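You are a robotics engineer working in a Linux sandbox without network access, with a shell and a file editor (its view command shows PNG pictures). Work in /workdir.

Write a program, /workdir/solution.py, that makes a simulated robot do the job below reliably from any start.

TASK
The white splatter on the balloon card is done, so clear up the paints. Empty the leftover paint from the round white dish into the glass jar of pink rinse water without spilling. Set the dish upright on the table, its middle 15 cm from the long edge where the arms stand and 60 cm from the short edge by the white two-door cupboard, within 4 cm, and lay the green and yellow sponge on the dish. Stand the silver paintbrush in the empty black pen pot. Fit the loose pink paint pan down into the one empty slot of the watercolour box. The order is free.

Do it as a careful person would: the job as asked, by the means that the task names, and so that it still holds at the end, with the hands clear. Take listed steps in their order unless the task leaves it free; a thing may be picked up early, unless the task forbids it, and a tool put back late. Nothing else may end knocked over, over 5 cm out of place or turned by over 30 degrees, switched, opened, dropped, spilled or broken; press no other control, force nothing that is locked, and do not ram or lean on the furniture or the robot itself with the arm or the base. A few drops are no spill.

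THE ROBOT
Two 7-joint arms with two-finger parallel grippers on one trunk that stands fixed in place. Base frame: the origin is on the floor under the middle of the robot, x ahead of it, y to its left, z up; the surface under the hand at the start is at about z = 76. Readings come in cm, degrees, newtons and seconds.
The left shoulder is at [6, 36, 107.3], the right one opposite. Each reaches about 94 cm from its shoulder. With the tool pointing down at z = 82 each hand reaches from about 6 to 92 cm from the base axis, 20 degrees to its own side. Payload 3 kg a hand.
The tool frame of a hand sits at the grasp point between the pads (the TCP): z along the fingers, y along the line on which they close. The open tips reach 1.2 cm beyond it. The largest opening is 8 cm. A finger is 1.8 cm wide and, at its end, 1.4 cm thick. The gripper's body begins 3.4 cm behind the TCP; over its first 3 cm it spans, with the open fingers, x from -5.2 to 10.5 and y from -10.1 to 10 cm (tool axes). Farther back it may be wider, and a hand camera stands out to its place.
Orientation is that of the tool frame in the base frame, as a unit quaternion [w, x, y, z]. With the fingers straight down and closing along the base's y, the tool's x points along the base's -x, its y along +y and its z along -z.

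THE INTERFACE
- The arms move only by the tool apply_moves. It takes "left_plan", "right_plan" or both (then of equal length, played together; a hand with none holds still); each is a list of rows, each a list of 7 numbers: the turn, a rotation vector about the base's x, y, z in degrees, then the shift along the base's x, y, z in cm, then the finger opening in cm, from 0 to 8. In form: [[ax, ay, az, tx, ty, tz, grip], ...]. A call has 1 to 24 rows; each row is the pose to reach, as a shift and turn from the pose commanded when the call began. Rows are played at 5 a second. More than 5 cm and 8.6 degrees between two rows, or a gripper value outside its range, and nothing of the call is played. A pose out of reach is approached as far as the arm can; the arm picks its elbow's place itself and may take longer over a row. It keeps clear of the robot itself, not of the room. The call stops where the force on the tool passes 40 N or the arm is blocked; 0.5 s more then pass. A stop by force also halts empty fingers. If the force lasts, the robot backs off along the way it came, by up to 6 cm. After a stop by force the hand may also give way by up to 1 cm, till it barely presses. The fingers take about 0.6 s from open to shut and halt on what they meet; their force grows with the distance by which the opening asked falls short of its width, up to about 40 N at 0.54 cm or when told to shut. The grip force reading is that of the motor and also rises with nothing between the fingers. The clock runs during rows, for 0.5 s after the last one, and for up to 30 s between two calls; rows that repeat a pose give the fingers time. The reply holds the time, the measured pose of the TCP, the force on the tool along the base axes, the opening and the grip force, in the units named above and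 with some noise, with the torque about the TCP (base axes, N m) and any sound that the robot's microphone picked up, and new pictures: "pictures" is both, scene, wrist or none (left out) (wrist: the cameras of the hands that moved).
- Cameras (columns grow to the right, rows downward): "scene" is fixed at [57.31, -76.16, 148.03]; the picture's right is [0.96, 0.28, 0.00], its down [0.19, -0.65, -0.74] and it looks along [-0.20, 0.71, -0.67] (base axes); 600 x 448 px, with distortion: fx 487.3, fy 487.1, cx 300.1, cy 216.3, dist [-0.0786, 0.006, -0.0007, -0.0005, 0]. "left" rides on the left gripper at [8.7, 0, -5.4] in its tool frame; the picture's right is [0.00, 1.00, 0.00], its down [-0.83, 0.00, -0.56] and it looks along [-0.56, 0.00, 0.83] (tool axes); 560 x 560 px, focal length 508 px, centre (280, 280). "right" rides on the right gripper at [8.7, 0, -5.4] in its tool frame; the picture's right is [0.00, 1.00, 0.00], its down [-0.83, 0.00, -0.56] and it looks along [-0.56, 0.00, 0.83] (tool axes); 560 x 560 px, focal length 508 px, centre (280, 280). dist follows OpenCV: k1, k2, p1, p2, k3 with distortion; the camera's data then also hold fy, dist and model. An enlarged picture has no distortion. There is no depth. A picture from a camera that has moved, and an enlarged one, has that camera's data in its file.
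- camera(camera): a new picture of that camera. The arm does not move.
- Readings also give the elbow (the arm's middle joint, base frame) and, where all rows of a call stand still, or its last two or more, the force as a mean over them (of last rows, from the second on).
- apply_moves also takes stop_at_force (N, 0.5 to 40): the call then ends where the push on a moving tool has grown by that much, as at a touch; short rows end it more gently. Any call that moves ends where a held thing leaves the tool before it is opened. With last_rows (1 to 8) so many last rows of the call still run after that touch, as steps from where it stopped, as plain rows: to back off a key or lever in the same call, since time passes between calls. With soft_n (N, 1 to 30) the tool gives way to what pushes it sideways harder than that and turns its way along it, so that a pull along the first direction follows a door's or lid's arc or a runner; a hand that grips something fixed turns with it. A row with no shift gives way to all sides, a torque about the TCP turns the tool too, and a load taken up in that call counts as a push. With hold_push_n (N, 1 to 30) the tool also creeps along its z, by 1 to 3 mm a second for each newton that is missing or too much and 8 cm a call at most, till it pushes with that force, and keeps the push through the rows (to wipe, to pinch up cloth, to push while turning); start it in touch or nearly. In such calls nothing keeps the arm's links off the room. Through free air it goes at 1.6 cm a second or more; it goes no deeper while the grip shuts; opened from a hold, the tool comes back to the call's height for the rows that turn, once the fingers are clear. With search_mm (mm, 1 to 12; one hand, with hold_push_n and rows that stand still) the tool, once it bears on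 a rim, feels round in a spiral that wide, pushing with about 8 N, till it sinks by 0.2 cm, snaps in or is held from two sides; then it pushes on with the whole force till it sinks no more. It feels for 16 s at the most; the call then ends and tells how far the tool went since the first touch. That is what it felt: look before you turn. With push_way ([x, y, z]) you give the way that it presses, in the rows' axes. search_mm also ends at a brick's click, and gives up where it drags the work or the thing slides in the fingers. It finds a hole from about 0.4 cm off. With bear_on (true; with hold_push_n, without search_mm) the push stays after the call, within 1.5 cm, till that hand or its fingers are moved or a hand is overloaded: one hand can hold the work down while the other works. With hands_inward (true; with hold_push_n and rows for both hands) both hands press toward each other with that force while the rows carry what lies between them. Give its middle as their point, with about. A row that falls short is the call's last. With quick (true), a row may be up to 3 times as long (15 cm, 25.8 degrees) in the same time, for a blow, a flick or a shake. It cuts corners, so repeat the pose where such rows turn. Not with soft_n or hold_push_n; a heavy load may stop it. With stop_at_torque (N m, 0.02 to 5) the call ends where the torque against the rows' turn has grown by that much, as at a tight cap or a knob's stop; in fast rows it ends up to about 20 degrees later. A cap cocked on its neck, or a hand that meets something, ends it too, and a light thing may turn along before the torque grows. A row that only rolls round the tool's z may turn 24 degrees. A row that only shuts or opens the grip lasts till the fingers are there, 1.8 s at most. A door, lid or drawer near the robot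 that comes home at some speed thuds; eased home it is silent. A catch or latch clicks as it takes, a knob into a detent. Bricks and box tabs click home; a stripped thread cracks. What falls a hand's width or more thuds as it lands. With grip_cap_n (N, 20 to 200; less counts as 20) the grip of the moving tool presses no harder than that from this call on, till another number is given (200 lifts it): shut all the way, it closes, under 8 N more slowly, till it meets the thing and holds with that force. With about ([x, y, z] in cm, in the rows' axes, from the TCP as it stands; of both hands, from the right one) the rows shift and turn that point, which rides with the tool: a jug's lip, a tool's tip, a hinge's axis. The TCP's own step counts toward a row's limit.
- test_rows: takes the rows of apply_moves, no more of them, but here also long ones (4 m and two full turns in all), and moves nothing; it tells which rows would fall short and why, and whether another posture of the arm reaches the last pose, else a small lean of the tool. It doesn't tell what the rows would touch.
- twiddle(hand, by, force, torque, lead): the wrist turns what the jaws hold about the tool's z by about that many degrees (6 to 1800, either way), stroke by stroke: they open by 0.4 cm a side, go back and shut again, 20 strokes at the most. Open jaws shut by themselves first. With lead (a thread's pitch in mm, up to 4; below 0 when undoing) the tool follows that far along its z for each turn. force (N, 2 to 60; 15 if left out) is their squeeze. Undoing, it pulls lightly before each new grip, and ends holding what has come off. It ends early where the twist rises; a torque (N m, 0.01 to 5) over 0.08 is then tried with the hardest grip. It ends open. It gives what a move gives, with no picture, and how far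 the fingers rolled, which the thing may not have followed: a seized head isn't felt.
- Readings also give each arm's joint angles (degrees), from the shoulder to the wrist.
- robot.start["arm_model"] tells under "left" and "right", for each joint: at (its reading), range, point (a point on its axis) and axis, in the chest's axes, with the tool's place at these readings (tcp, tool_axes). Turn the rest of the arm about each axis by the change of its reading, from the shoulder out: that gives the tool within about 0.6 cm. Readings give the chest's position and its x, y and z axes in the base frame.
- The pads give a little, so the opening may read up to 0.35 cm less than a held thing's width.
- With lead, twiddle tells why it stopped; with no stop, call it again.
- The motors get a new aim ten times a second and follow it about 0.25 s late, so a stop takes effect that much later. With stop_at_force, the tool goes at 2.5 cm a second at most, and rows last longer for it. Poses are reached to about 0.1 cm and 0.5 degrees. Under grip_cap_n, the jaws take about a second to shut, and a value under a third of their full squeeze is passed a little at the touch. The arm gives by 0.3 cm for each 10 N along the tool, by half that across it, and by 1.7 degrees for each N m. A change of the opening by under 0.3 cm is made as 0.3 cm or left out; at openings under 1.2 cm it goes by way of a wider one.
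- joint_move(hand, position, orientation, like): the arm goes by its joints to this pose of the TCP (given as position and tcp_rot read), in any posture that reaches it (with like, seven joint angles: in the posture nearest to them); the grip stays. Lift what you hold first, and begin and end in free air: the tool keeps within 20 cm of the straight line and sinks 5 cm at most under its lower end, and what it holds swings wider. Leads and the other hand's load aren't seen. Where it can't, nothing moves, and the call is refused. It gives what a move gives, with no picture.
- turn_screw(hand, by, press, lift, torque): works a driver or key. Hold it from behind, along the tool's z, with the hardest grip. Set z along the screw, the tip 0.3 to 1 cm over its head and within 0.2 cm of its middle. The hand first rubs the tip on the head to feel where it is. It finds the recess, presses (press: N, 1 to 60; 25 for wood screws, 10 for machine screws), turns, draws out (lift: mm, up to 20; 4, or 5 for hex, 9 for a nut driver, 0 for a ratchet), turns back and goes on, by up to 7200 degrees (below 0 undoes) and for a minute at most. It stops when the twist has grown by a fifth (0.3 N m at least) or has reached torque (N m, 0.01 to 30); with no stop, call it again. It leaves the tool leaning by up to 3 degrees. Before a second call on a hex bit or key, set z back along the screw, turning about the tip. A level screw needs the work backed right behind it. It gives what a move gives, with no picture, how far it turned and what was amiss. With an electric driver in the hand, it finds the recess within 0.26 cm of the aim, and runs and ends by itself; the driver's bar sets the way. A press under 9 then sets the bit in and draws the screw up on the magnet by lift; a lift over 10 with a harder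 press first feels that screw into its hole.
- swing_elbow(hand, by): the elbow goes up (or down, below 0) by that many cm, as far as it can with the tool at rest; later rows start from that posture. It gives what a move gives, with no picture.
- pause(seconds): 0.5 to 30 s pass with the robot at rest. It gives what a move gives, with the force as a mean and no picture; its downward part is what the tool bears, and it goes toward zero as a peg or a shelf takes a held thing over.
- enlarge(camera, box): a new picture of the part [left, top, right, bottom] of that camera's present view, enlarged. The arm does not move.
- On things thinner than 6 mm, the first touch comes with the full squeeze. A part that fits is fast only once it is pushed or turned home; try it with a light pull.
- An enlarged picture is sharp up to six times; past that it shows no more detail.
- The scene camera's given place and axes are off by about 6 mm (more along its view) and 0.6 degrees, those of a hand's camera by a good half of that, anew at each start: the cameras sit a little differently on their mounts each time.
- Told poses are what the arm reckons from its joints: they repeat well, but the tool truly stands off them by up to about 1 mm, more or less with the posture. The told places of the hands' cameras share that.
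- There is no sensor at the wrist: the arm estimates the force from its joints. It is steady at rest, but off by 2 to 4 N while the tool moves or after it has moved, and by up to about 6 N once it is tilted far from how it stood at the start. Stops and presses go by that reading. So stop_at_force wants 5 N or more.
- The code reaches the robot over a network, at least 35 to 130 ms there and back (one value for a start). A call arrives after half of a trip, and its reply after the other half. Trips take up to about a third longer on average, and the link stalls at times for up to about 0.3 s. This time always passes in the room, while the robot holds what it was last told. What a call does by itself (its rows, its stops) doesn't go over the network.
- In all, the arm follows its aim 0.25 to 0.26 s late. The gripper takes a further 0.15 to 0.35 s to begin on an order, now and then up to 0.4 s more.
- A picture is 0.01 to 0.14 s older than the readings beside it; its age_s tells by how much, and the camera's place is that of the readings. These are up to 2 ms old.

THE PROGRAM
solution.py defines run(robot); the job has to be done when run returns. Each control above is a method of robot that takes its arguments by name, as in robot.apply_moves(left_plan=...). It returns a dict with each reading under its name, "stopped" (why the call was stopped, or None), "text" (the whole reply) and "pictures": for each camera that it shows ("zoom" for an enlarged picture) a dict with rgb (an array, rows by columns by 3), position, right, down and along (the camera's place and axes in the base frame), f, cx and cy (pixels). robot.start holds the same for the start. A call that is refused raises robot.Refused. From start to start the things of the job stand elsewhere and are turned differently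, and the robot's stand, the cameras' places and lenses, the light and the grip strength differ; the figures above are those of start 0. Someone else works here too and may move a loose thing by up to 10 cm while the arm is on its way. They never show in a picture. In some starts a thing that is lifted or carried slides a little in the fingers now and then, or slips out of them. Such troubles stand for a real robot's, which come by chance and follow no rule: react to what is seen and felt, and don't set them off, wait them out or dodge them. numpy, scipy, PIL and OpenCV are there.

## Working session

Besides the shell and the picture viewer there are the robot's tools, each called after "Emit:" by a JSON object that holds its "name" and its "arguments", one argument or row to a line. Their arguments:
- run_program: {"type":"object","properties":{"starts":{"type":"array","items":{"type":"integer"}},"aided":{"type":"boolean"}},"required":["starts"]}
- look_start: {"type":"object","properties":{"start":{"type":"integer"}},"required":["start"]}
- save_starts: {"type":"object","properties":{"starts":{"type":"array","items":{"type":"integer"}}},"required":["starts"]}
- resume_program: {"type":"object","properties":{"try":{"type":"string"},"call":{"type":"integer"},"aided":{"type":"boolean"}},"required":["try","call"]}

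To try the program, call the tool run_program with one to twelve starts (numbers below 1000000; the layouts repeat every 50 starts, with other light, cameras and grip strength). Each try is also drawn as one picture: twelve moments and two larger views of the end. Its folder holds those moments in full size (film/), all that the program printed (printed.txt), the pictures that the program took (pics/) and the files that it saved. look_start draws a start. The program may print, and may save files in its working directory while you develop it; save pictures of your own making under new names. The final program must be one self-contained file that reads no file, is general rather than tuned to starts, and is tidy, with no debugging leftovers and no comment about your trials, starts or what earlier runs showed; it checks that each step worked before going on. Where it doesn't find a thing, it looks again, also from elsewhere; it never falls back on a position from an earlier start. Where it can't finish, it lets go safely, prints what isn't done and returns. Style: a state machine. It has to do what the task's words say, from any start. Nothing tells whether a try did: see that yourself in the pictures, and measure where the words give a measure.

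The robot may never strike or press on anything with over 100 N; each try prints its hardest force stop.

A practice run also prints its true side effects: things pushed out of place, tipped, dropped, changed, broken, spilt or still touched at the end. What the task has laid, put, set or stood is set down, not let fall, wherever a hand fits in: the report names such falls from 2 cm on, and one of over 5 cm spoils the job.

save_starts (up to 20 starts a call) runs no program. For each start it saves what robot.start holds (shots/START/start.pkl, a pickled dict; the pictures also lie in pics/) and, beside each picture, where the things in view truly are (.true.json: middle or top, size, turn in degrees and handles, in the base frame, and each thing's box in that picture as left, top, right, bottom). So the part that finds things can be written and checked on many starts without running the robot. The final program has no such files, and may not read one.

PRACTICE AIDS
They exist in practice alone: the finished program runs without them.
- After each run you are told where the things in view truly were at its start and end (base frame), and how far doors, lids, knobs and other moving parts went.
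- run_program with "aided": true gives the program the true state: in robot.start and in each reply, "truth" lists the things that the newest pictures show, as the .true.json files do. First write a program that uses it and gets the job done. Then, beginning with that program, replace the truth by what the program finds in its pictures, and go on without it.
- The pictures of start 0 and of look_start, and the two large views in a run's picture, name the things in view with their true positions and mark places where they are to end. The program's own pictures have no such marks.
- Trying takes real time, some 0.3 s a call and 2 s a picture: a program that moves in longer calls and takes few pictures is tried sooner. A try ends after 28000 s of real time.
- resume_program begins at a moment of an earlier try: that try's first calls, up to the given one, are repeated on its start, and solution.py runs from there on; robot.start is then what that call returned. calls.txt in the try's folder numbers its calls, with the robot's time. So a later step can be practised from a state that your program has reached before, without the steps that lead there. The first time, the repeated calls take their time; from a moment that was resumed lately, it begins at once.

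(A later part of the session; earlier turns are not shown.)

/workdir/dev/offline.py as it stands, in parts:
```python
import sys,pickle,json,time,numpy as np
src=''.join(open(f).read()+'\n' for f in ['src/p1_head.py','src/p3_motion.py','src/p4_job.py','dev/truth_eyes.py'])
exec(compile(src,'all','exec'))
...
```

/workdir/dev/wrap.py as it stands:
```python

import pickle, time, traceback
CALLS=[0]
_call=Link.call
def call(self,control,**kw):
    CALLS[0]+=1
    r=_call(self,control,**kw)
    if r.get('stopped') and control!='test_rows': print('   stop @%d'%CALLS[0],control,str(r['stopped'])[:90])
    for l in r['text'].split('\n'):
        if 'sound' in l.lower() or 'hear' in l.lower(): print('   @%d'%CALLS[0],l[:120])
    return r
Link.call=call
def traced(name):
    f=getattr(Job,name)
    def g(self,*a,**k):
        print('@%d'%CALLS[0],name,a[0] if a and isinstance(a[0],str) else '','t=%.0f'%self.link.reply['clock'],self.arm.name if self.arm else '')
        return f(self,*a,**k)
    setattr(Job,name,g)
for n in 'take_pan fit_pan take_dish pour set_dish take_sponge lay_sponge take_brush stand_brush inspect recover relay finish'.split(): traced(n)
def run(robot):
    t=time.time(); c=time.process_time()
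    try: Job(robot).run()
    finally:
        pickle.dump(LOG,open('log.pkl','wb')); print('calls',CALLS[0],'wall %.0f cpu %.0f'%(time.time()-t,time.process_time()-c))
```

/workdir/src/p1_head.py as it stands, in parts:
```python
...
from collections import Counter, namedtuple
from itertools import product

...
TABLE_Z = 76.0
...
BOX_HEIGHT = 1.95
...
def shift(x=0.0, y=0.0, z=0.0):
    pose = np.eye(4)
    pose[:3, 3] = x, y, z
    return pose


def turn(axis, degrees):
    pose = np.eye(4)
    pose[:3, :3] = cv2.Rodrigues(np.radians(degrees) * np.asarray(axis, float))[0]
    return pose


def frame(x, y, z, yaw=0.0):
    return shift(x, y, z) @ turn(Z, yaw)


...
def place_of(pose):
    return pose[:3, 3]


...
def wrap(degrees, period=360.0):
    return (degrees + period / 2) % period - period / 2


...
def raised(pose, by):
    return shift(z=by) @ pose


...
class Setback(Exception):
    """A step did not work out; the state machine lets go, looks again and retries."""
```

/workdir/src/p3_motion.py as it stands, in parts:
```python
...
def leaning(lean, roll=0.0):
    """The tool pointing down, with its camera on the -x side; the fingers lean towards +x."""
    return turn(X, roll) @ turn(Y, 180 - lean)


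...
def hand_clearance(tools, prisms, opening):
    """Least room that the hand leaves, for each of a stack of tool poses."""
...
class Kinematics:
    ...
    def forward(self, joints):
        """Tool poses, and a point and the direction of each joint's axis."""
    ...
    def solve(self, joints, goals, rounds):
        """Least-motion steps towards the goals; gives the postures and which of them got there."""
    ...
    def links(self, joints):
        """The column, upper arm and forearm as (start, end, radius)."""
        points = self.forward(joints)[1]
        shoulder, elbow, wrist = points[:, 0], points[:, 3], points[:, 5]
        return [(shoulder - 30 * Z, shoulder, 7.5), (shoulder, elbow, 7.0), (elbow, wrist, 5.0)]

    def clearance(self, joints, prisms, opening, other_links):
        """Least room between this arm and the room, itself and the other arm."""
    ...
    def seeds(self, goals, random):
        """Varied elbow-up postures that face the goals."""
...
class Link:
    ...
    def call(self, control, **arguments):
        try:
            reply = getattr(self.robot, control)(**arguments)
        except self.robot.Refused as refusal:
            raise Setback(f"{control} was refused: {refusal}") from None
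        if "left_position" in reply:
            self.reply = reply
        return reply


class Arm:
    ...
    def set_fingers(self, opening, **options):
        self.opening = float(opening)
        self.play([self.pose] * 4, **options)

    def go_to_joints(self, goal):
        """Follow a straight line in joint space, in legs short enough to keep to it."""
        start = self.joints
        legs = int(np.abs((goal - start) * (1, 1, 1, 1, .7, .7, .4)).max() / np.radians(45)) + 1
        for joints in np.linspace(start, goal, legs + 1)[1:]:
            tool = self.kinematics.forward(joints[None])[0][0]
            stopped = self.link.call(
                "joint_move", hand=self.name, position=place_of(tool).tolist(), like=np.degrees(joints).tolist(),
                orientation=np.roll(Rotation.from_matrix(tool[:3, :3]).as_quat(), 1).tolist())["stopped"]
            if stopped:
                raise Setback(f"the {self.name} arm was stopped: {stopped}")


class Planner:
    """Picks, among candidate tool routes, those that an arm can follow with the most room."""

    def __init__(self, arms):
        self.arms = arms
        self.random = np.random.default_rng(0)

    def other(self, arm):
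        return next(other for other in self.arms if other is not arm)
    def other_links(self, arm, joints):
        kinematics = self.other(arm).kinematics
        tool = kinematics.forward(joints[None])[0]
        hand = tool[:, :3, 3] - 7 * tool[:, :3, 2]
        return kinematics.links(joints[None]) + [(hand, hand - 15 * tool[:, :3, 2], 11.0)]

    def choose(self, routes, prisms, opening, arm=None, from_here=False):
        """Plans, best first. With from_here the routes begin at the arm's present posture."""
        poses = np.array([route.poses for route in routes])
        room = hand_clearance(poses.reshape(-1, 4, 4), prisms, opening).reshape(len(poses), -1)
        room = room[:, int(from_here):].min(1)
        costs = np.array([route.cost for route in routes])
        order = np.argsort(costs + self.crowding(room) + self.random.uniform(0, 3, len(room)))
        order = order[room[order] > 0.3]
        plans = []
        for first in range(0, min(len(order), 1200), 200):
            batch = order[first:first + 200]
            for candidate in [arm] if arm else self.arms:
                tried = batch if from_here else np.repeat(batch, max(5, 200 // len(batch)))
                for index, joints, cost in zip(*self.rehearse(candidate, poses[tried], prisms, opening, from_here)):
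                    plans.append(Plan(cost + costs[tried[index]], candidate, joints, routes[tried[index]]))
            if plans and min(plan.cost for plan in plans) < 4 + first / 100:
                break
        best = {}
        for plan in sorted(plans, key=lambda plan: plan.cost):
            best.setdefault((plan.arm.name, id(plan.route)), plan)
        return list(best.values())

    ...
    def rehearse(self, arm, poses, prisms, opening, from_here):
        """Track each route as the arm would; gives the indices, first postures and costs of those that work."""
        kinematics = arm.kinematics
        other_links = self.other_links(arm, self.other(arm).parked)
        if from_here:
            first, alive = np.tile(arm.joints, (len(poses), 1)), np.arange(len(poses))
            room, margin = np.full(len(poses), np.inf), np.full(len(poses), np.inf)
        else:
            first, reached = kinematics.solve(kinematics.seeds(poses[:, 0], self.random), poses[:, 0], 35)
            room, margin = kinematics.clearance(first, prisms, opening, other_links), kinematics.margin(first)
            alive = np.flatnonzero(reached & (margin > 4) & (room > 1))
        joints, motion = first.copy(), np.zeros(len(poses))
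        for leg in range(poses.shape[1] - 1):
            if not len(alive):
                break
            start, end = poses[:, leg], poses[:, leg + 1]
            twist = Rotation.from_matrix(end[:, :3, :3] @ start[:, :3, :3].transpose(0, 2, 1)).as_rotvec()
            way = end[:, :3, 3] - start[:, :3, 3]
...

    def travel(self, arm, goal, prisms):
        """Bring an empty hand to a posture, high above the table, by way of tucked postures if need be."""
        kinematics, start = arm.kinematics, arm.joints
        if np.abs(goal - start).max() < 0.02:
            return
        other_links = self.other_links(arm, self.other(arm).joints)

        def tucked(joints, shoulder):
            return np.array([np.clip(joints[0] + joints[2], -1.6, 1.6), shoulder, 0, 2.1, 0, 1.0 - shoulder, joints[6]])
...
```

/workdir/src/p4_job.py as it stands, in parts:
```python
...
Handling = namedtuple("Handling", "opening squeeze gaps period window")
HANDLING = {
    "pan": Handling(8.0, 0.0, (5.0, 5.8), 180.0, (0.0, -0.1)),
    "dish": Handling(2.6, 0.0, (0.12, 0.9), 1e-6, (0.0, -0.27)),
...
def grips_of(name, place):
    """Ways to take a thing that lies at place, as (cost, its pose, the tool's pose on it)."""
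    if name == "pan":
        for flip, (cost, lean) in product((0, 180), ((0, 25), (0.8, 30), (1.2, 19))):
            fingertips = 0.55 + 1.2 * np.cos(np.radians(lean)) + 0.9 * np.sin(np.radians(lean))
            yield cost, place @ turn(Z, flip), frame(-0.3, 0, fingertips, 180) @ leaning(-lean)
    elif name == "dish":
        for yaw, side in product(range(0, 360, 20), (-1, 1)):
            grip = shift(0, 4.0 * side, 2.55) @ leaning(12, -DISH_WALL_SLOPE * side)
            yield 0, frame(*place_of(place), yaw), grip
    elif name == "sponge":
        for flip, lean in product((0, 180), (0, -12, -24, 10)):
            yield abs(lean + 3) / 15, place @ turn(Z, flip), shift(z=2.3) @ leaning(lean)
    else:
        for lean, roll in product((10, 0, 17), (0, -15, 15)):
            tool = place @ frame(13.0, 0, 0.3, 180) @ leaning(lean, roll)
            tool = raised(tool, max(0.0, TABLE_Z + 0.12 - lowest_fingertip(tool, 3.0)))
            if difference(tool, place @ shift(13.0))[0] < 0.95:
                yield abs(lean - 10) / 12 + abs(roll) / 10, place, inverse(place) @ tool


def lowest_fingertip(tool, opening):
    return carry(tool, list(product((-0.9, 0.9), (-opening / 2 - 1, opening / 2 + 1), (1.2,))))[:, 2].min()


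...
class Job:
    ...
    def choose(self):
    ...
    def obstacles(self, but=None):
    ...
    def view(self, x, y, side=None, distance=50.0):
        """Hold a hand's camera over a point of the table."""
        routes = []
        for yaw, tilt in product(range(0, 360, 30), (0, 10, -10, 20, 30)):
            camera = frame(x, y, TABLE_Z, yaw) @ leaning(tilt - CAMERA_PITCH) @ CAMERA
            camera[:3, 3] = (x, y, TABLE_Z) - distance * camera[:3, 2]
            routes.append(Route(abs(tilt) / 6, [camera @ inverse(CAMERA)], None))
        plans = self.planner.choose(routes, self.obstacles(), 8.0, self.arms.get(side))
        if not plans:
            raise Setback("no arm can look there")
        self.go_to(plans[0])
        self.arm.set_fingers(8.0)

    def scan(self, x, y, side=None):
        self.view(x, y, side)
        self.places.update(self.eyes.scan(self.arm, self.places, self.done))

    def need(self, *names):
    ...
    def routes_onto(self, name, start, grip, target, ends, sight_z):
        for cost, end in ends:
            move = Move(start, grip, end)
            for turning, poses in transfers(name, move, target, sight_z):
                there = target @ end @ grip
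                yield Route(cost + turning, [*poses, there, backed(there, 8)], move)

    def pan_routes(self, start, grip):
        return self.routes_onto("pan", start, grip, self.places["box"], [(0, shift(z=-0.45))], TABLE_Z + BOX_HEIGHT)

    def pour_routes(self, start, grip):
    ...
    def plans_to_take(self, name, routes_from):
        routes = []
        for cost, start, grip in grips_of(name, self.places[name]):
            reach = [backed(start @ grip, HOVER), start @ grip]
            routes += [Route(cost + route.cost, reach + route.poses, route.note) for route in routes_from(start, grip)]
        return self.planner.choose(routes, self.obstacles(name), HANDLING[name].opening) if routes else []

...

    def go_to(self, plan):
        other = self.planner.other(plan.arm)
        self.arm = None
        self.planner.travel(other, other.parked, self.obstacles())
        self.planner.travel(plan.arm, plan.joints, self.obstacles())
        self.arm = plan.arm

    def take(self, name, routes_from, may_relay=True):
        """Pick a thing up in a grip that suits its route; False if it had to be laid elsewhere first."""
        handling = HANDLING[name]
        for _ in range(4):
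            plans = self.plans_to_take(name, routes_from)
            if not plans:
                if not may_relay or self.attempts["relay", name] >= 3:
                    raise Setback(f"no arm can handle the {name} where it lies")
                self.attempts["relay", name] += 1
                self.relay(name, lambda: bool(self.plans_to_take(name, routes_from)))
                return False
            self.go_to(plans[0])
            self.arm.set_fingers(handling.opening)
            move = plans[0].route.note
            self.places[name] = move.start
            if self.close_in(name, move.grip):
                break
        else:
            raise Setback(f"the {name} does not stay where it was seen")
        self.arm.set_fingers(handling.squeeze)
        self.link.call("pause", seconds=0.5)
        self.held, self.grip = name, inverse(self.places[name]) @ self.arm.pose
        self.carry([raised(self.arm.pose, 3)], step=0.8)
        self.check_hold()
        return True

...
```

```bash
cd /workdir; python3 - <<'E'
s=open('src/p3_motion.py').read()
s=s.replace('''            first, reached = kinematics.solve(kinematics.seeds(poses[:, 0], self.random), poses[:, 0], 35)
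''','''            second = poses[:, min(1, poses.shape[1] - 1)]
            first = kinematics.solve(kinematics.seeds(second, self.random), second, 30)[0]
            first, reached = kinematics.solve(first, poses[:, 0], 7)
''')
s=s.replace("np.repeat(batch, max(5, 200 // len(batch)))","np.repeat(batch, max(3, 300 // len(batch)))")
open('src/p3_motion.py','w').write(s)
s=open('src/p4_job.py').read()
s=s.replace('''        for flip, (cost, lean) in product((0, 180), ((0, 25), (0.8, 30), (1.2, 19))):
            fingertips = 0.55 + 1.2 * np.cos(np.radians(lean)) + 0.9 * np.sin(np.radians(lean))
            yield cost, place @ turn(Z, flip), frame(-0.3, 0, fingertips, 180) @ leaning(-lean)
''','''        for flip, crosswise, lean in product((0, 180), (0, 90), (25, 30, 19, 34, 8, -5)):
            grip = turn(Z, crosswise) @ frame(-0.012 * lean, 0, 0, 180) @ leaning(-lean)
            cost = abs(lean - 25) / 6 + crosswise / 60
            yield cost, place @ turn(Z, flip), raised(grip, 0.55 - lowest_fingertip(grip, 0))
''')
s=s.replace('''        return self.routes_onto("pan", start, grip, self.places["box"], [(0, shift(z=-0.45))], TABLE_Z + BOX_HEIGHT)
''','''        by_its_ends = abs(grip[1, 1]) > 0.9 and grip[0, 2] > 0.25
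        ends = [(0, shift(z=-0.45))] if by_its_ends else []
        return self.routes_onto("pan", start, grip, self.places["box"], ends, TABLE_Z + BOX_HEIGHT)
''')
s=s.replace('"pan": Handling(8.0, 0.0, (5.0, 5.8)','"pan": Handling(8.0, 0.0, (3.0, 5.8)')
open('src/p4_job.py','w').write(s)
E
export OMP_NUM_THREADS=1 OPENBLAS_NUM_THREADS=1; (python3 dev/offline.py $(seq 1 14) > /tmp/o1.txt 2>&1 &  python3 dev/offline.py $(seq 15 29) > /tmp/o2.txt 2>&1; wait); cat /tmp/o1.txt /tmp/o2.txt
cat > dev/build.sh <<'E'
#!/bin/bash
# build.sh truth | dev | final
cd /workdir
j(){ for f in "$@"; do cat $f; echo; done; }
case $1 in
 truth) j src/p1_head.py src/p3_motion.py src/p4_job.py dev/truth_eyes.py dev/wrap.py > solution.py;;
 dev) j src/p1_head.py src/p2_vision.py src/p3_motion.py src/p4_job.py dev/log_eyes.py dev/wrap.py > solution.py;;
 final) (j src/p1_head.py src/p2_vision.py src/p3_motion.py; cat src/p4_job.py) > solution.py;;
esac
python3 -m py_compile solution.py && wc -l solution.py
E
chmod +x dev/build.sh; dev/build.sh truth
```

```text
 1 | pan l  4.2 n  7 0.6s | dish l  3.7 n 29 0.9s | dish l  1.9 n212 1.7s | sponge l  1.6 n127 1.0s | brush r  4.7 n 53 1.4s 
 2 | pan l  2.3 n 11 0.7s | dish l  2.5 n 59 1.0s | dish r  1.9 n199 1.7s | sponge l  1.8 n160 1.2s | brush unseen       
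 3 | pan r  3.3 n 13 0.7s | dish l  2.4 n 51 1.0s | dish r  2.0 n189 1.6s | sponge l  1.6 n204 1.3s | brush l  4.2 n 82 1.1s 
 4 | pan r  2.6 n  7 0.6s | dish l  2.2 n105 1.0s | dish r  2.0 n197 1.6s | sponge l  1.5 n133 1.0s | brush unseen       
 5 | pan l  2.4 n 14 0.7s | dish r  2.7 n 42 1.0s | dish l  2.0 n199 1.7s | sponge l  1.9 n161 1.1s | brush l  4.4 n115 1.8s 
 6 | pan r  8.2 n  1 0.2s | dish l  2.3 n 88 1.0s | dish l  2.0 n204 1.5s | sponge l  1.7 n112 0.9s | brush unseen       
 7 | pan r  2.6 n  6 0.5s | dish r  2.2 n 93 1.1s | dish l  1.8 n195 1.6s | sponge l  1.7 n130 1.0s | brush r  4.7 n 76 1.0s 
 8 | pan r  2.6 n  7 0.5s | dish l  2.3 n 65 1.0s | dish r  2.0 n215 1.7s | sponge l  1.6 n130 1.0s | brush l  6.5 n 36 0.9s 
 9 | pan l  2.2 n  8 0.5s | dish r  3.3 n 13 0.8s | dish l  2.0 n158 1.5s | sponge l  2.1 n153 1.1s | brush unseen       
10 | pan r  2.2 n 16 0.7s | dish l  2.7 n 30 0.9s | dish r  2.1 n144 1.4s | sponge l  2.0 n152 1.1s | brush l  4.3 n150 2.0s 
11 | pan r  3.3 n 13 0.6s | dish l  2.7 n 37 0.8s | dish r  2.0 n183 1.5s | sponge r  1.8 n235 1.4s | brush unseen       
12 | pan r  2.7 n  8 0.5s | dish r  2.7 n 38 0.9s | dish l  2.0 n164 1.5s | sponge l  2.2 n169 1.1s | brush l  4.3 n135 2.0s 
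13 | pan r  2.5 n  7 0.5s | dish l  2.3 n 88 1.0s | dish l  2.0 n175 1.5s | sponge l  1.7 n129 0.9s | brush unseen       
14 | pan l  3.0 n  8 0.5s | dish l  2.6 n 58 0.9s | dish l  2.0 n177 1.5s | sponge l  1.8 n210 1.3s | brush l  4.2 n 63 1.0s 
15 | pan r  3.7 n  4 0.5s | dish l  2.2 n 80 1.1s | dish l  2.0 n194 1.7s | sponge l  1.7 n154 1.1s | brush r  5.7 n 16 0.6s 
16 | pan r  3.3 n  4 0.5s | dish r  3.0 n 27 0.9s | dish l  2.0 n189 1.6s | sponge l  1.5 n126 1.0s | brush unseen       
17 | pan r  2.9 n  5 0.5s | dish l  2.2 n122 1.0s | dish r  2.1 n211 1.8s | sponge l  1.6 n182 1.2s | brush unseen       
18 | pan l  2.7 n 14 0.7s | dish l  2.4 n 54 1.0s | dish l  2.1 n155 1.5s | sponge l  2.4 n 84 0.8s | brush unseen       
19 | pan l  3.0 n  7 0.4s | dish l  2.2 n 71 0.9s | dish l  2.0 n164 1.4s | sponge l  1.6 n186 1.2s | brush unseen       
20 | pan r  3.5 n  4 0.5s | dish l  2.3 n120 1.0s | dish l  2.1 n167 1.5s | sponge l  2.6 n 43 0.5s | brush unseen       
21 | pan r  3.8 n  4 0.5s | dish l  2.3 n 85 1.0s | dish r  2.0 n189 1.6s | sponge l  1.8 n120 0.9s | brush l  4.5 n108 1.8s 
22 | pan r  3.0 n  7 0.6s | dish l  3.3 n 35 1.0s | dish r  1.9 n204 1.8s | sponge l  1.5 n142 1.1s | brush r  4.7 n 79 1.4s 
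23 | pan r  2.2 n 16 0.7s | dish l  2.5 n 30 0.9s | dish l  2.0 n163 1.5s | sponge l  2.0 n102 0.9s | brush r  4.7 n122 2.1s 
24 | pan l  2.1 n 14 0.7s | dish l  2.3 n 60 1.1s | dish r  2.1 n155 1.6s | sponge l  1.8 n167 1.1s | brush l  4.2 n 60 1.0s 
25 | pan r  2.8 n  7 0.5s | dish l  2.5 n 61 1.0s | dish r  1.9 n173 1.6s | sponge r  1.5 n171 1.2s | brush l  4.3 n115 1.7s 
26 | pan r  3.9 n  7 0.5s | dish l  2.4 n 50 0.9s | dish r  2.0 n167 1.6s | sponge l  2.0 n207 1.3s | brush l  4.3 n129 1.9s 
27 | pan l  1.9 n  9 0.5s | dish l  2.2 n 60 0.9s | dish l  2.0 n186 1.5s | sponge l  1.7 n128 0.9s | brush l  4.3 n104 1.6s 
28 | pan r  2.6 n  4 0.6s | dish l  2.3 n 57 1.0s | dish l  2.1 n203 1.6s | sponge l  1.7 n175 1.2s | brush r  4.5 n 52 1.1s 
29 | pan r  5.0 n  4 0.5s | dish l  2.4 n 50 1.0s | dish l  1.9 n196 1.6s | sponge l  1.5 n193 1.2s | brush r  4.7 n 34 1.0s 
1118 solution.py
```

Emit:
{"name": "run_program", "arguments": {
  "starts": [0],
  "aided": true
}}

```text
start 0: the program ran to its end; ended at 212 s after 132 calls; force stops 0; side effects: none; picture: runs/012_start0/film.png
truly, at the start (base frame, cm): rose paint pan middle [29.1, -35.0, 76.6], turned 38.0 degrees; slot of the rose pan in the watercolour box top [73.6, -10.0, 76.8], turned -60.0 degrees; mixing dish middle [22.2, -9.5, 77.4], turned 9.0 degrees; rinsing jar middle [37.2, 32.7, 81.0], turned 161.0 degrees; craft table top [62.0, -25.0, 76.0], turned -90.0 degrees; round paintbrush middle [62.6, -25.1, 77.7], turned 90.0 degrees; pen pot top [36.5, 11.5, 76.4], turned -89.0 degrees; sponge middle [23.8, -22.3, 77.6]; pen pot middle [36.5, 11.5, 80.9], turned -89.0 degrees; cobalt paint pan middle [55.4, 4.9, 77.3], turned -60.0 degrees; ochre paint pan middle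 [51.7, 2.8, 77.3], turned -60.0 degrees; olive paint pan middle [59.0, 7.0, 77.3], turned -60.0 degrees; crimson paint pan middle [62.7, 9.1, 77.3], turned -60.0 degrees; violet paint pan middle [58.1, 0.1, 77.4], turned -60.0 degrees; rust paint pan middle [54.4, -2.0, 77.4], turned -60.0 degrees; pine paint pan middle [61.7, 2.2, 77.4], turned -60.0 degrees
truly, at the end (base frame, cm): rose paint pan middle [29.1, -35.0, 76.6], turned 38.0 degrees; slot of the rose pan in the watercolour box top [73.6, -10.0, 76.8], turned -60.0 degrees; mixing dish middle [33.0, -0.1, 77.4], turned -30.0 degrees; rinsing jar middle [37.2, 32.7, 81.0], turned 161.0 degrees; craft table top [62.0, -25.0, 76.0], turned -90.0 degrees; round paintbrush middle [36.0, 14.1, 85.3], turned 99.0 degrees; pen pot top [36.5, 11.5, 76.4], turned -89.0 degrees; sponge middle [33.1, -0.2, 80.4]; happy birthday stamp middle [52.5, -72.0, 77.4], turned -86.0 degrees; clear yay stamp middle [55.6, -81.8, 76.4], turned -94.0 degrees; clear smile stamp middle [55.2, -86.6, 76.4], turned -94.0 degrees; clear for you stamp middle [60.2, -82.1, 76.4], turned -94.0 degrees; clear stamp sheet middle [60.0, -84.5, 76.2], turned -94.0 degrees; pink craft mat middle [60.5, -69.4, 76.1], turned -90.0 degrees
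truly, parts that move: water mister trigger turns from 0 (shut) to 20 (open) degrees: -0 at the start, -0 to -0 on the way, -0 at the end
survey: no free way for the left arm
@11 recover  t=13 
@11 take_pan  t=13 
pan: joint_move was refused: it found no way there; nothing moved
@14 recover  t=16 
@14 take_pan  t=16 
pan: joint_move was refused: it found no way there; nothing moved
@23 recover  t=28 
@23 take_pan  t=28 
pan: joint_move was refused: it found no way there; nothing moved
@31 recover  t=37 
@31 take_pan  t=37 
pan: joint_move was refused: it found no way there; nothing moved
@38 recover  t=44 
@38 take_pan  t=44 
pan: joint_move was refused: it found no way there; nothing moved
@45 recover  t=52 
@45 take_dish  t=52 
   held dish off [ 0.06 -0.06 -0.01] tilt 2 exp 0 gap 0.43
@57 pour  t=68 left
   held dish off [ 0.06 -0.05  0.01] tilt 2 exp 0 gap 0.43
   held dish off [ 0.06 -0.06 -0.04] tilt 2 exp 0 gap 0.43
@69 set_dish  t=100 left
   held dish off [-0.04 -0.07  0.02] tilt 2 exp 0 gap 0.43
   stop @76 apply_moves stopped in row 13 (left hand): the force on the tool changed by as much as was asked; the 
@80 take_sponge  t=125 left
   held sponge off [ 0.01 -0.03 -0.07] tilt None exp 0 gap 5.08
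@91 lay_sponge  t=140 left
   held sponge off [ 0.    0.03 -0.01] tilt None exp 0 gap 5.08
   laid? [ 0.1 -0.1  2.8]
@102 take_brush  t=159 left
   held brush off [-0.05 -0.03  0.03] tilt 9 exp 10 gap 0.93
@116 stand_brush  t=181 right
   held brush off [-0.02 -0.1   0.05] tilt 60 exp 64 gap 0.93
   stood? ([36.0, 14.1, 85.3], 56)
@128 inspect  t=205 right
@128 finish  t=205 right
Not done: fit the pink pan into its slot
calls 132 wall 197 cpu 6
```

View /workdir/runs/012_start0/film.png

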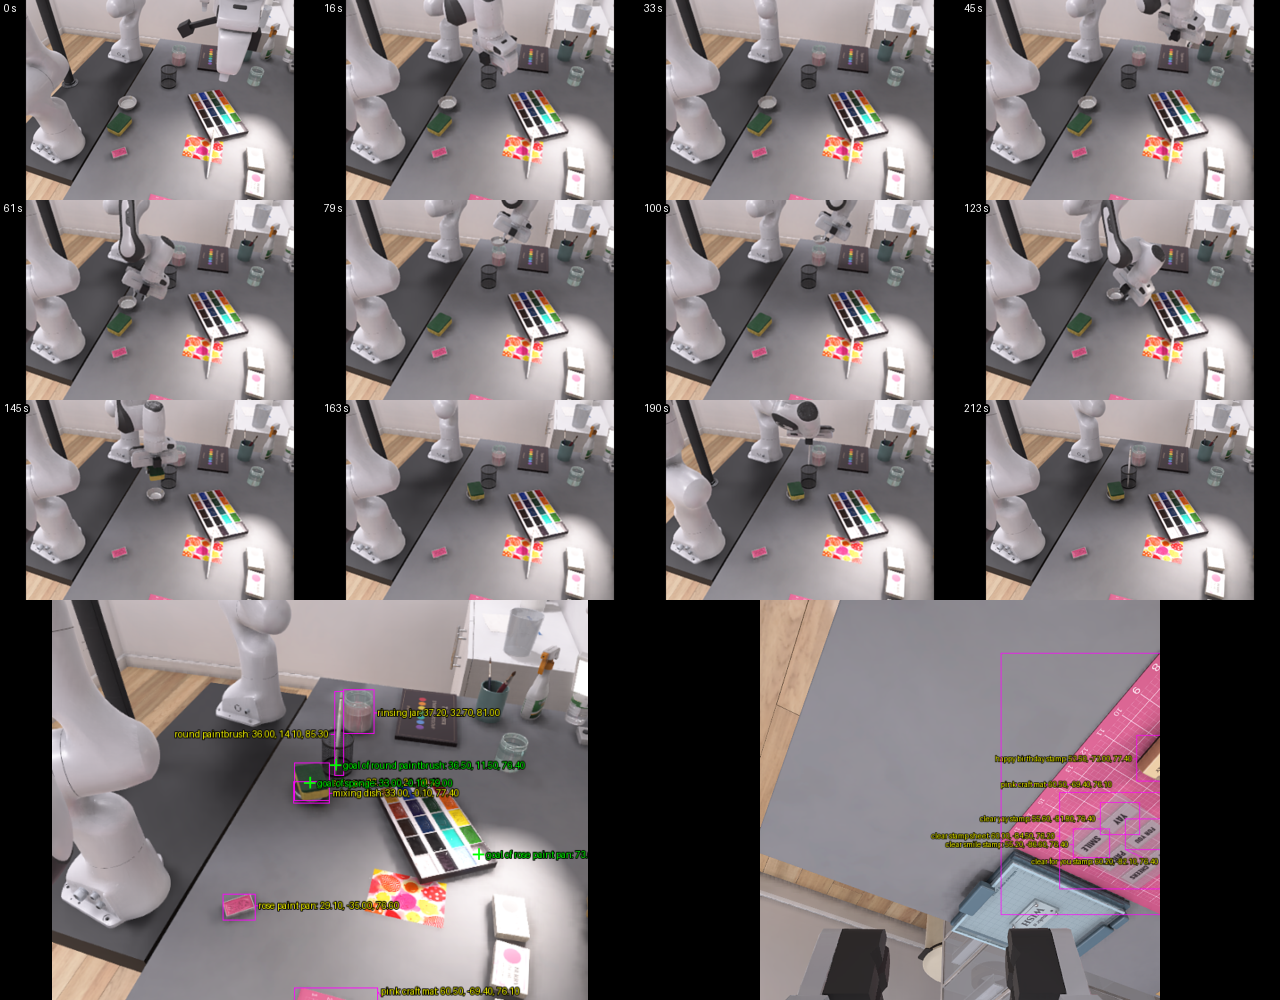

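```bash
cd /workdir; head -30 runs/012_start0/calls.txt | cut -c1-330
```

```text
1 1.7 s joint_move
2 3.4 s joint_move
3 5.4 s joint_move
4 6.8 s apply_moves
5 6.8 s camera
6 7.7 s joint_move
7 9.1 s joint_move
8 10.5 s joint_move
9 11.8 s apply_moves
10 11.9 s camera
11 12.7 s joint_move
12 13.9 s joint_move
13 16.2 s joint_move
14 17.1 s joint_move
15 19.0 s joint_move
16 21.2 s joint_move
17 22.6 s apply_moves
18 22.8 s camera
19 24.0 s joint_move
20 25.9 s joint_move
21 27.9 s joint_move
22 28.8 s joint_move
23 30.4 s joint_move
24 32.0 s joint_move
25 33.4 s apply_moves
26 33.4 s camera
27 34.5 s joint_move
28 36.6 s joint_move
29 37.5 s joint_move
30 39.5 s joint_move
```

```bash
cd /workdir; python3 - <<'E'
s=open('src/p3_motion.py').read()
i=s.index('    def travel(self, arm, goal, prisms):')
s=s[:i]+'''    def ways(self, arm, goal, prisms):
        """Chains of postures that take an empty hand to the goal high over the table, short ones first."""
        kinematics, start = arm.kinematics, arm.joints
        other_links = self.other_links(arm, self.other(arm).joints)

        def room(postures):
            over_things = hand_clearance(raised_all(kinematics.forward(postures)[0], -11), [], 8.0)
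            return np.minimum(kinematics.clearance(postures, prisms, 8.0, other_links), over_things)

        shares = np.linspace(0, 1, 14)[:, None]
        at_start, at_goal = np.minimum(room(np.array([start, goal])) - 0.5, 3.0)
        needed = np.interp(np.linspace(0, 1, 3 * len(shares)), (0, .15, .3, .7, .85, 1),
                           (at_start, at_start, 2, 2, at_goal, at_goal))
        for spread in (0, 0.15, 0.25, 0.35, 0.5, 0.5, 0.7, 0.7):
            chains = np.tile(np.linspace(start, goal, 4), (40 if spread else 1, 1, 1))
            chains[:, 1:3] += spread * (self.random.normal(0, 0.8, (len(chains), 1, 7)) - (0, 0.6, 0, 0, 0, 0, 0)
                                        + self.random.normal(0, 0.5, (len(chains), 2, 7)))
            chains[:, 1:3] = np.clip(chains[:, 1:3], kinematics.low + 0.1, kinematics.high - 0.1)
            postures = chains[:, :3, None] + shares * np.diff(chains, axis=1)[:, :, None]
            free = (room(postures.reshape(-1, 7)).reshape(len(chains), -1) >= needed).all(1)
            lengths = np.linalg.norm(np.diff(chains, axis=1), axis=2).sum(1)
            for index in sorted(np.flatnonzero(free), key=lengths.__getitem__)[:2]:
                yield chains[index, 1:] if spread else [goal]

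    def travel(self, arm, goal, prisms):
        """Bring an empty hand to a posture; tells whether it got there."""
        for retry in range(3):
            if np.abs(goal - arm.joints).max() < 0.02:
                return True
            way = next(islice(self.ways(arm, goal, prisms), retry, None), None)
            if way is None:
                return False
            if all(arm.go_to_joints(posture) for posture in way):
                return True
        return False
'''
s=s.replace("raised_all(kinematics.forward(postures)[0], -11)","raised(kinematics.forward(postures)[0], -11)")
i=s.index('    def go_to_joints'); k=s.index('class Planner')
s=s[:i]+'''    def go_to_joints(self, goal):
        """Follow a straight line in joint space, in legs short enough to keep to it; False if refused."""
        start = self.joints
        legs = int(np.abs((goal - start) * (1, 1, 1, 1, .7, .7, .4)).max() / np.radians(45)) + 1
        for joints in np.linspace(start, goal, legs + 1)[1:]:
            tool = self.kinematics.forward(joints[None])[0][0]
            orientation = np.roll(Rotation.from_matrix(tool[:3, :3]).as_quat(), 1)
            try:
                stopped = self.link.call("joint_move", hand=self.name, position=place_of(tool).tolist(),
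                                         orientation=orientation.tolist(), like=np.degrees(joints).tolist())["stopped"]
            except Refusal:
                return False
            if stopped:
                raise Setback(f"the {self.name} arm was stopped: {stopped}")
        return True


'''+s[k:]
s=s.replace('raise Setback(f"{control} was refused','raise Refusal(f"{control} was refused')
s=s.replace('''        return kinematics.links(joints[None]) + [(hand, hand - 15 * tool[:, :3, 2], 11.0)]''','''        links = [(start, end, radius + 3) for start, end, radius in kinematics.links(joints[None])]
        return links + [(hand, hand - 15 * tool[:, :3, 2], 11.0)]''')
open('src/p3_motion.py','w').write(s)
s=open('src/p1_head.py').read()
s=s.replace("from itertools import product","from itertools import islice, product")
s=s.rstrip()+'''


class Refusal(Setback):
    """The robot refused a call, and nothing moved."""

'''
open('src/p1_head.py','w').write(s)
s=open('src/p4_job.py').read()
s=s.replace('''    def go_to(self, plan):
        other = self.planner.other(plan.arm)
        self.arm = None
        self.planner.travel(other, other.parked, self.obstacles())
        self.planner.travel(plan.arm, plan.joints, self.obstacles())
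        self.arm = plan.arm
''','''    def begin(self, plans):
        """Bring an arm to the beginning of the best plan that it can get to, with the other arm parked."""
        for plan in plans[:5]:
            self.arm, other = plan.arm, self.planner.other(plan.arm)
            if (self.planner.travel(other, other.parked, self.obstacles())
                    and self.planner.travel(plan.arm, plan.joints, self.obstacles())):
                return plan
        return None
''')
s=s.replace('''        plans = self.planner.choose(routes, self.obstacles(), 8.0, self.arms.get(side))
        if not plans:
            raise Setback("no arm can look there")
        self.go_to(plans[0])
        self.arm.set_fingers(8.0)

    def scan(self, x, y, side=None):
        self.view(x, y, side)
        self.places.update(self.eyes.scan(self.arm, self.places, self.done))
''','''        if not self.begin(self.planner.choose(routes, self.obstacles(), 8.0, self.arms.get(side))):
            return False
        if self.arm.opening < 8:
            self.arm.set_fingers(8.0)
        return True

    def scan(self, x, y, side=None):
        if self.view(x, y, side):
            self.places.update(self.eyes.scan(self.arm, self.places, self.done))
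''')
s=s.replace('''            plans = self.plans_to_take(name, routes_from)
            if not plans:
''','''            plan = self.begin(self.plans_to_take(name, routes_from))
            if not plan:
''')
s=s.replace('''            self.go_to(plans[0])
            self.arm.set_fingers(handling.opening)
            move = plans[0].route.note
''','''            if self.arm.opening != handling.opening:
                self.arm.set_fingers(handling.opening)
            move = plan.route.note
''')
open('src/p4_job.py','w').write(s)
s=open('dev/wrap.py').read()
s=s.replace('''    r=_call(self,control,**kw)
''','''    try: r=_call(self,control,**kw)
    except Refusal as e:
        CALLS[0]-=1; print('   refused',control,kw.get('hand'),np.round(kw.get('position',0)),np.round(kw.get('like',0)),str(e)[-60:]); raise
''')
open('dev/wrap.py','w').write(s)
E
dev/build.sh truth
```

```text
1133 solution.py
```

Emit:
{"name": "run_program", "arguments": {
  "starts": [0,1,2,4],
  "aided": true
}}

```text
start 0: the program ran to its end; ended at 245 s after 139 calls; force stops 0; side effects: none; picture: runs/013_start0/film.png
truly, at the start (base frame, cm): rose paint pan middle [29.1, -35.0, 76.6], turned 38.0 degrees; slot of the rose pan in the watercolour box top [73.6, -10.0, 76.8], turned -60.0 degrees; mixing dish middle [22.2, -9.5, 77.4], turned 9.0 degrees; rinsing jar middle [37.2, 32.7, 81.0], turned 161.0 degrees; craft table top [62.0, -25.0, 76.0], turned -90.0 degrees; round paintbrush middle [62.6, -25.1, 77.7], turned 90.0 degrees; pen pot top [36.5, 11.5, 76.4], turned -89.0 degrees; sponge middle [23.8, -22.3, 77.6]; pen pot middle [36.5, 11.5, 80.9], turned -89.0 degrees; cobalt paint pan middle [55.4, 4.9, 77.3], turned -60.0 degrees; ochre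 paint pan middle [51.7, 2.8, 77.3], turned -60.0 degrees; olive paint pan middle [59.0, 7.0, 77.3], turned -60.0 degrees; crimson paint pan middle [62.7, 9.1, 77.3], turned -60.0 degrees; violet paint pan middle [58.1, 0.1, 77.4], turned -60.0 degrees; rust paint pan middle [54.4, -2.0, 77.4], turned -60.0 degrees; pine paint pan middle [61.7, 2.2, 77.4], turned -60.0 degrees
truly, at the end (base frame, cm): rose paint pan middle [73.6, -10.0, 77.4], turned -60.0 degrees; slot of the rose pan in the watercolour box top [73.6, -10.0, 76.8], turned -60.0 degrees; mixing dish middle [33.0, -0.3, 77.4], turned -12.0 degrees; rinsing jar middle [37.2, 32.7, 81.0], turned 161.0 degrees; craft table top [62.0, -25.0, 76.0], turned -90.0 degrees; round paintbrush middle [36.3, 14.0, 85.3], turned 98.0 degrees; sponge middle [33.0, -0.3, 80.4]; happy birthday stamp middle [52.5, -72.0, 77.4], turned -86.0 degrees; clear yay stamp middle [55.6, -81.8, 76.4], turned -94.0 degrees; clear smile stamp middle [55.2, -86.6, 76.4], turned -94.0 degrees; clear for you stamp middle [60.2, -82.1, 76.4], turned -94.0 degrees; clear stamp sheet middle [60.0, -84.5, 76.2], turned -94.0 degrees; pink craft mat middle [60.5, -69.4, 76.1], turned -90.0 degrees
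truly, parts that move: water mister trigger turns from 0 (shut) to 20 (open) degrees: -0 at the start, -0 to -0 on the way, -0 at the end
@19 take_pan  t=26 right
   held pan off [ 0.02  0.02 -0.01] tilt 0 exp 0 gap 5.36
@32 fit_pan  t=43 right
   seated? ([73.6, -10.0, 77.4], 0)
@48 take_dish  t=75 right
   held dish off [ 0.08 -0.12  0.03] tilt 2 exp 0 gap 0.4
@62 pour  t=98 left
   held dish off [ 0.11 -0.12 -0.06] tilt 2 exp 0 gap 0.4
   held dish off [ 0.1  -0.17 -0.07] tilt 2 exp 0 gap 0.4
@74 set_dish  t=130 left
   held dish off [ 0.06 -0.15 -0.03] tilt 3 exp 0 gap 0.4
   stop @81 apply_moves stopped in row 14 (left hand): the force on the tool changed by as much as was asked; the 
@85 take_sponge  t=155 left
   stop @93 apply_moves stopped in row 2 (left hand): the held thing left the tool; the commanded pose is now the 
   held sponge off [ 0.   -0.03 -0.02] tilt None exp 0 gap 4.99
@96 lay_sponge  t=169 left
   held sponge off [ 0.04  0.04 -0.04] tilt None exp 0 gap 4.99
   laid? [0.  0.  2.8]
@107 take_brush  t=188 left
   held brush off [ 0.07 -0.05  0.03] tilt 9 exp 10 gap 0.96
@122 stand_brush  t=212 right
   held brush off [ 0.08 -0.04  0.02] tilt 62 exp 64 gap 0.96
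   stop @130 apply_moves stopped in row 15 (right hand): the force on the tool changed by as much as was asked; the
   stood? ([36.3, 14.0, 85.3], 56)
@134 inspect  t=236 right
@134 finish  t=236 right
calls 139 wall 217 cpu 5

start 1: the program ran to its end; ended at 269 s after 162 calls; force stops 0; side effects: something was spilt; picture: runs/013_start1/film.png
truly, at the start (base frame, cm): rose paint pan middle [37.8, -30.2, 76.6], turned 26.0 degrees; slot of the rose pan in the watercolour box top [78.6, -5.0, 76.8], turned -60.0 degrees; mixing dish middle [41.1, -3.6, 77.4], turned -140.0 degrees; rinsing jar middle [28.0, 37.2, 81.0], turned 38.0 degrees; craft table top [67.0, -20.0, 76.0], turned -90.0 degrees; round paintbrush middle [67.6, -20.1, 77.7], turned 90.0 degrees; sponge middle [28.1, -19.4, 77.6]; balloon card middle [64.6, -18.8, 76.0], turned -90.0 degrees; black paint pan middle [64.8, -6.5, 77.4], turned -60.0 degrees; white paint pan middle [67.6, -11.3, 77.4], turned -60.0 degrees; sepia paint pan middle [62.1, -1.7, 77.4], turned -60.0 degrees; ochre paint pan middle [56.7, 7.8, 77.3], turned -60.0 degrees; rust paint pan middle [59.4, 3.0, 77.4], turned -60.0 degrees; cobalt paint pan middle [60.4, 9.9, 77.3], turned -60.0 degrees; pen pot middle [43.7, 37.8, 80.9], turned 134.0 degrees; indigo paint pan middle [68.5, -4.4, 77.4], turned -60.0 degrees
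truly, at the end (base frame, cm): rose paint pan middle [78.5, -5.0, 77.4], turned 120.0 degrees; slot of the rose pan in the watercolour box top [78.5, -5.0, 76.8], turned -60.0 degrees; mixing dish middle [35.4, -2.1, 77.4], turned -50.0 degrees; sponge middle [37.9, 5.3, 79.1]; clear smile stamp middle [60.2, -81.6, 76.4], turned -94.0 degrees
truly, parts that move: stamp press lid turns from 0 (shut) to 178 (open) degrees: -0.2 at the start, -0.2 to -0.2 on the way, -0.2 at the end
@19 take_pan  t=24 right
   held pan off [-0.11  0.01 -0.31] tilt 2 exp 0 gap 5.33
@34 fit_pan  t=46 left
   seated? ([78.5, -5.0, 77.4], 0)
@49 take_dish  t=70 left
   held dish off [-0.12 -0.1  -0.04] tilt 2 exp 0 gap 0.42
@60 pour  t=85 left
   stop @62 apply_moves stopped in row 7 (left hand): the held thing left the tool; the commanded pose is now the 
pour: the left arm was stopped: stopped in row 7 (left hand): the held thing left the tool; the commanded pose is now the measured one
@62 recover  t=87 left
@65 take_dish  t=91 left
   held dish off [-0.03 -0.13  0.01] tilt 2 exp 0 gap 0.42
@83 pour  t=117 left
   held dish off [ 0.06 -0.04 -0.01] tilt 2 exp 0 gap 0.42
   held dish off [ 0.06 -0.06  0.01] tilt 2 exp 0 gap 0.42
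@96 set_dish  t=150 left
   held dish off [-0.01 -0.   -0.05] tilt 3 exp 0 gap 0.42
   stop @103 apply_moves stopped in row 12 (left hand): the force on the tool changed by as much as was asked; the 
@107 take_sponge  t=173 left
   held sponge off [-0.09  0.15 -0.1 ] tilt None exp 0 gap 4.9
@120 lay_sponge  t=190 left
   held sponge off [-0.1   0.06 -0.03] tilt None exp 0 gap 4.9
   laid? [-0.1  0.3  1.5]
@131 take_brush  t=210 left
   held brush off [-0.04  0.01  0.1 ] tilt 11 exp 10 gap 0.95
@146 stand_brush  t=235 right
   held brush off [-0.13 -0.1  -0.02] tilt 62 exp 64 gap 0.95
   stop @154 apply_moves stopped in row 15 (right hand): the force on the tool changed by as much as was asked; the
   stood? ([42.3, 40.0, 85.3], 56)
@158 inspect  t=261 right
@158 finish  t=261 right
calls 162 wall 251 cpu 7

start 2: the program ran to its end; ended at 236 s after 135 calls; force stops 0; side effects: none; picture: runs/013_start2/film.png
truly, at the start (base frame, cm): rose paint pan middle [31.6, -4.8, 76.6], turned 29.0 degrees; slot of the rose pan in the watercolour box top [73.6, -5.0, 76.8], turned -60.0 degrees; mixing dish middle [41.6, -0.8, 77.4], turned -173.0 degrees; rinsing jar middle [36.9, 31.0, 81.0], turned 59.0 degrees; craft table top [62.0, -20.0, 76.0], turned -90.0 degrees; round paintbrush middle [62.6, -20.2, 77.7], turned 90.0 degrees; pen pot top [23.2, 22.2, 76.4], turned -175.0 degrees; sponge middle [30.2, -18.1, 77.6]
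truly, at the end (base frame, cm): rose paint pan middle [73.5, -4.9, 77.4], turned -60.0 degrees; slot of the rose pan in the watercolour box top [73.5, -5.0, 76.8], turned -60.0 degrees; mixing dish middle [32.9, 5.0, 77.4], turned -170.0 degrees; rinsing jar middle [36.9, 31.0, 81.0], turned 59.0 degrees; craft table top [62.0, -20.0, 76.0], turned -90.0 degrees; round paintbrush middle [21.7, 24.3, 85.3], turned 124.0 degrees; pen pot top [23.2, 22.2, 76.4], turned -175.0 degrees; sponge middle [32.8, 4.9, 80.4]; happy birthday stamp middle [52.5, -67.0, 77.4], turned -86.0 degrees; clear yay stamp middle [55.6, -76.8, 76.4], turned -94.0 degrees; clear smile stamp middle [55.2, -81.6, 76.4], turned -94.0 degrees; thank you stamp middle [58.5, -67.5, 77.4], turned -96.0 degrees; clear for you stamp middle [60.2, -77.1, 76.4], turned -94.0 degrees; clear stamp sheet middle [60.0, -79.5, 76.2], turned -94.0 degrees; clear party stamp middle [59.8, -81.9, 76.4], turned -94.0 degrees
@19 take_pan  t=29 right
   held pan off [0.01 0.01 0.03] tilt 0 exp 0 gap 5.36
@32 fit_pan  t=49 left
   seated? ([73.5, -4.9, 77.4], 0)
@47 take_dish  t=74 left
   held dish off [-0.03  0.06  0.01] tilt 1 exp 0 gap 0.38
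@58 pour  t=88 left
   held dish off [-0.02 -0.04  0.03] tilt 1 exp 0 gap 0.38
   held dish off [-0.1  -0.04  0.02] tilt 1 exp 0 gap 0.34
@70 set_dish  t=118 left
   held dish off [-0.08 -0.01  0.04] tilt 0 exp 0 gap 0.34
   stop @77 apply_moves stopped in row 13 (left hand): the force on the tool changed by as much as was asked; the 
@81 take_sponge  t=142 left
   stop @89 apply_moves stopped in row 2 (left hand): the held thing left the tool; the commanded pose is now the 
   held sponge off [ 0.02 -0.07 -0.06] tilt None exp 0 gap 4.98
@92 lay_sponge  t=156 left
   held sponge off [-0.05  0.    0.02] tilt None exp 0 gap 4.98
   laid? [-0.1 -0.1  2.8]
@103 take_brush  t=175 left
   held brush off [0.   0.01 0.1 ] tilt 13 exp 10 gap 0.95
@118 stand_brush  t=202 right
   held brush off [-0.05  0.    0.1 ] tilt 63 exp 64 gap 0.95
   stop @126 apply_moves stopped in row 16 (right hand): the force on the tool changed by as much as was asked; the
   stood? ([21.7, 24.3, 85.3], 55)
@130 inspect  t=226 right
@130 finish  t=226 right
calls 135 wall 212 cpu 6

start 4: the program ran to its end; ended at 289 s after 158 calls; force stops 0; side effects: none; picture: runs/013_start4/film.png
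truly, at the start (base frame, cm): rose paint pan middle [45.2, 0.2, 76.6], turned 175.0 degrees; slot of the rose pan in the watercolour box top [83.6, -5.0, 76.8], turned -60.0 degrees; mixing dish middle [34.4, 4.0, 77.4], turned -131.0 degrees; rinsing jar middle [47.3, 28.8, 81.0], turned -179.0 degrees; craft table top [72.0, -20.0, 76.0], turned -90.0 degrees; round paintbrush middle [72.6, -20.1, 77.7], turned 90.0 degrees; pen pot top [75.9, 25.3, 76.4], turned -41.0 degrees; sponge middle [30.9, -17.1, 77.6]; white paint pan middle [72.6, -11.3, 77.4], turned -60.0 degrees; black paint pan middle [69.8, -6.5, 77.4], turned -60.0 degrees; balloon card middle [69.6, -18.8, 76.0], turned -90.0 degrees; purple paint pan middle [76.2, -9.2, 77.4], turned -60.0 degrees; sepia paint pan middle [67.1, -1.7, 77.4], turned -60.0 degrees; indigo paint pan middle [73.5, -4.4, 77.4], turned -60.0 degrees; navy paint pan middle [70.8, 0.4, 77.4], turned -60.0 degrees; sky blue paint pan middle [79.9, -7.1, 77.4], turned -60.0 degrees
truly, at the end (base frame, cm): rose paint pan middle [83.5, -4.9, 77.4], turned -60.0 degrees; slot of the rose pan in the watercolour box top [83.5, -5.0, 76.8], turned -60.0 degrees; mixing dish middle [43.0, 5.0, 77.4], turned -148.0 degrees; rinsing jar middle [47.3, 28.8, 81.0], turned -179.0 degrees; craft table top [72.0, -20.0, 76.0], turned -90.0 degrees; round paintbrush middle [76.6, 22.8, 85.3], turned -77.0 degrees; pen pot top [75.9, 25.3, 76.4], turned -40.0 degrees; sponge middle [42.9, 5.0, 80.4]
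truly, parts that move: water mister trigger turns from 0 (shut) to 20 (open) degrees: -0 at the start, -0 to -0 on the way, -0 at the end
@19 take_pan  t=26 right
   held pan off [ 0.05  0.01 -0.02] tilt 0 exp 0 gap 5.35
@29 fit_pan  t=40 right
   seated? ([83.5, -4.9, 77.4], 0)
@44 take_dish  t=66 right
   held dish off [ 0.11 -0.12 -0.08] tilt 3 exp 0 gap 0.33
@57 pour  t=90 left
   held dish off [ 0.13 -0.15 -0.12] tilt 3 exp 0 gap 0.33
   held dish off [ 0.12 -0.2  -0.11] tilt 2 exp 0 gap 0.33
@69 set_dish  t=120 left
   held dish off [ 0.01  0.   -0.01] tilt 3 exp 0 gap 0.33
   stop @76 apply_moves stopped in row 13 (left hand): the force on the tool changed by as much as was asked; the 
@80 take_sponge  t=144 left
   held sponge off [ 0.02  0.02 -0.01] tilt None exp 0 gap 5.12
@92 lay_sponge  t=162 left
   held sponge off [-0.05 -0.01 -0.09] tilt None exp 0 gap 5.12
   laid? [-0.1  0.   2.8]
@103 take_brush  t=182 left
@103 relay brush t=182 left
   held brush off [ 0.11 -0.09  0.09] tilt 8 exp 10 gap 0.95
   held brush off [0.01 0.06 0.09] tilt 2 exp 0 gap 0.95
   stop @125 apply_moves stopped in row 9 (right hand): the force on the tool changed by as much as was asked; the 
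@128 take_brush  t=232 right
   held brush off [0.03 0.   0.05] tilt 1 exp 1 gap 0.95
@142 stand_brush  t=256 left
   held brush off [-0.01  0.03 -0.02] tilt 64 exp 64 gap 0.95
   stop @150 apply_moves stopped in row 15 (left hand): the force on the tool changed by as much as was asked; the 
   stood? ([76.6, 22.8, 85.3], 56)
@154 inspect  t=283 left
@154 finish  t=283 left
calls 158 wall 239 cpu 7
```

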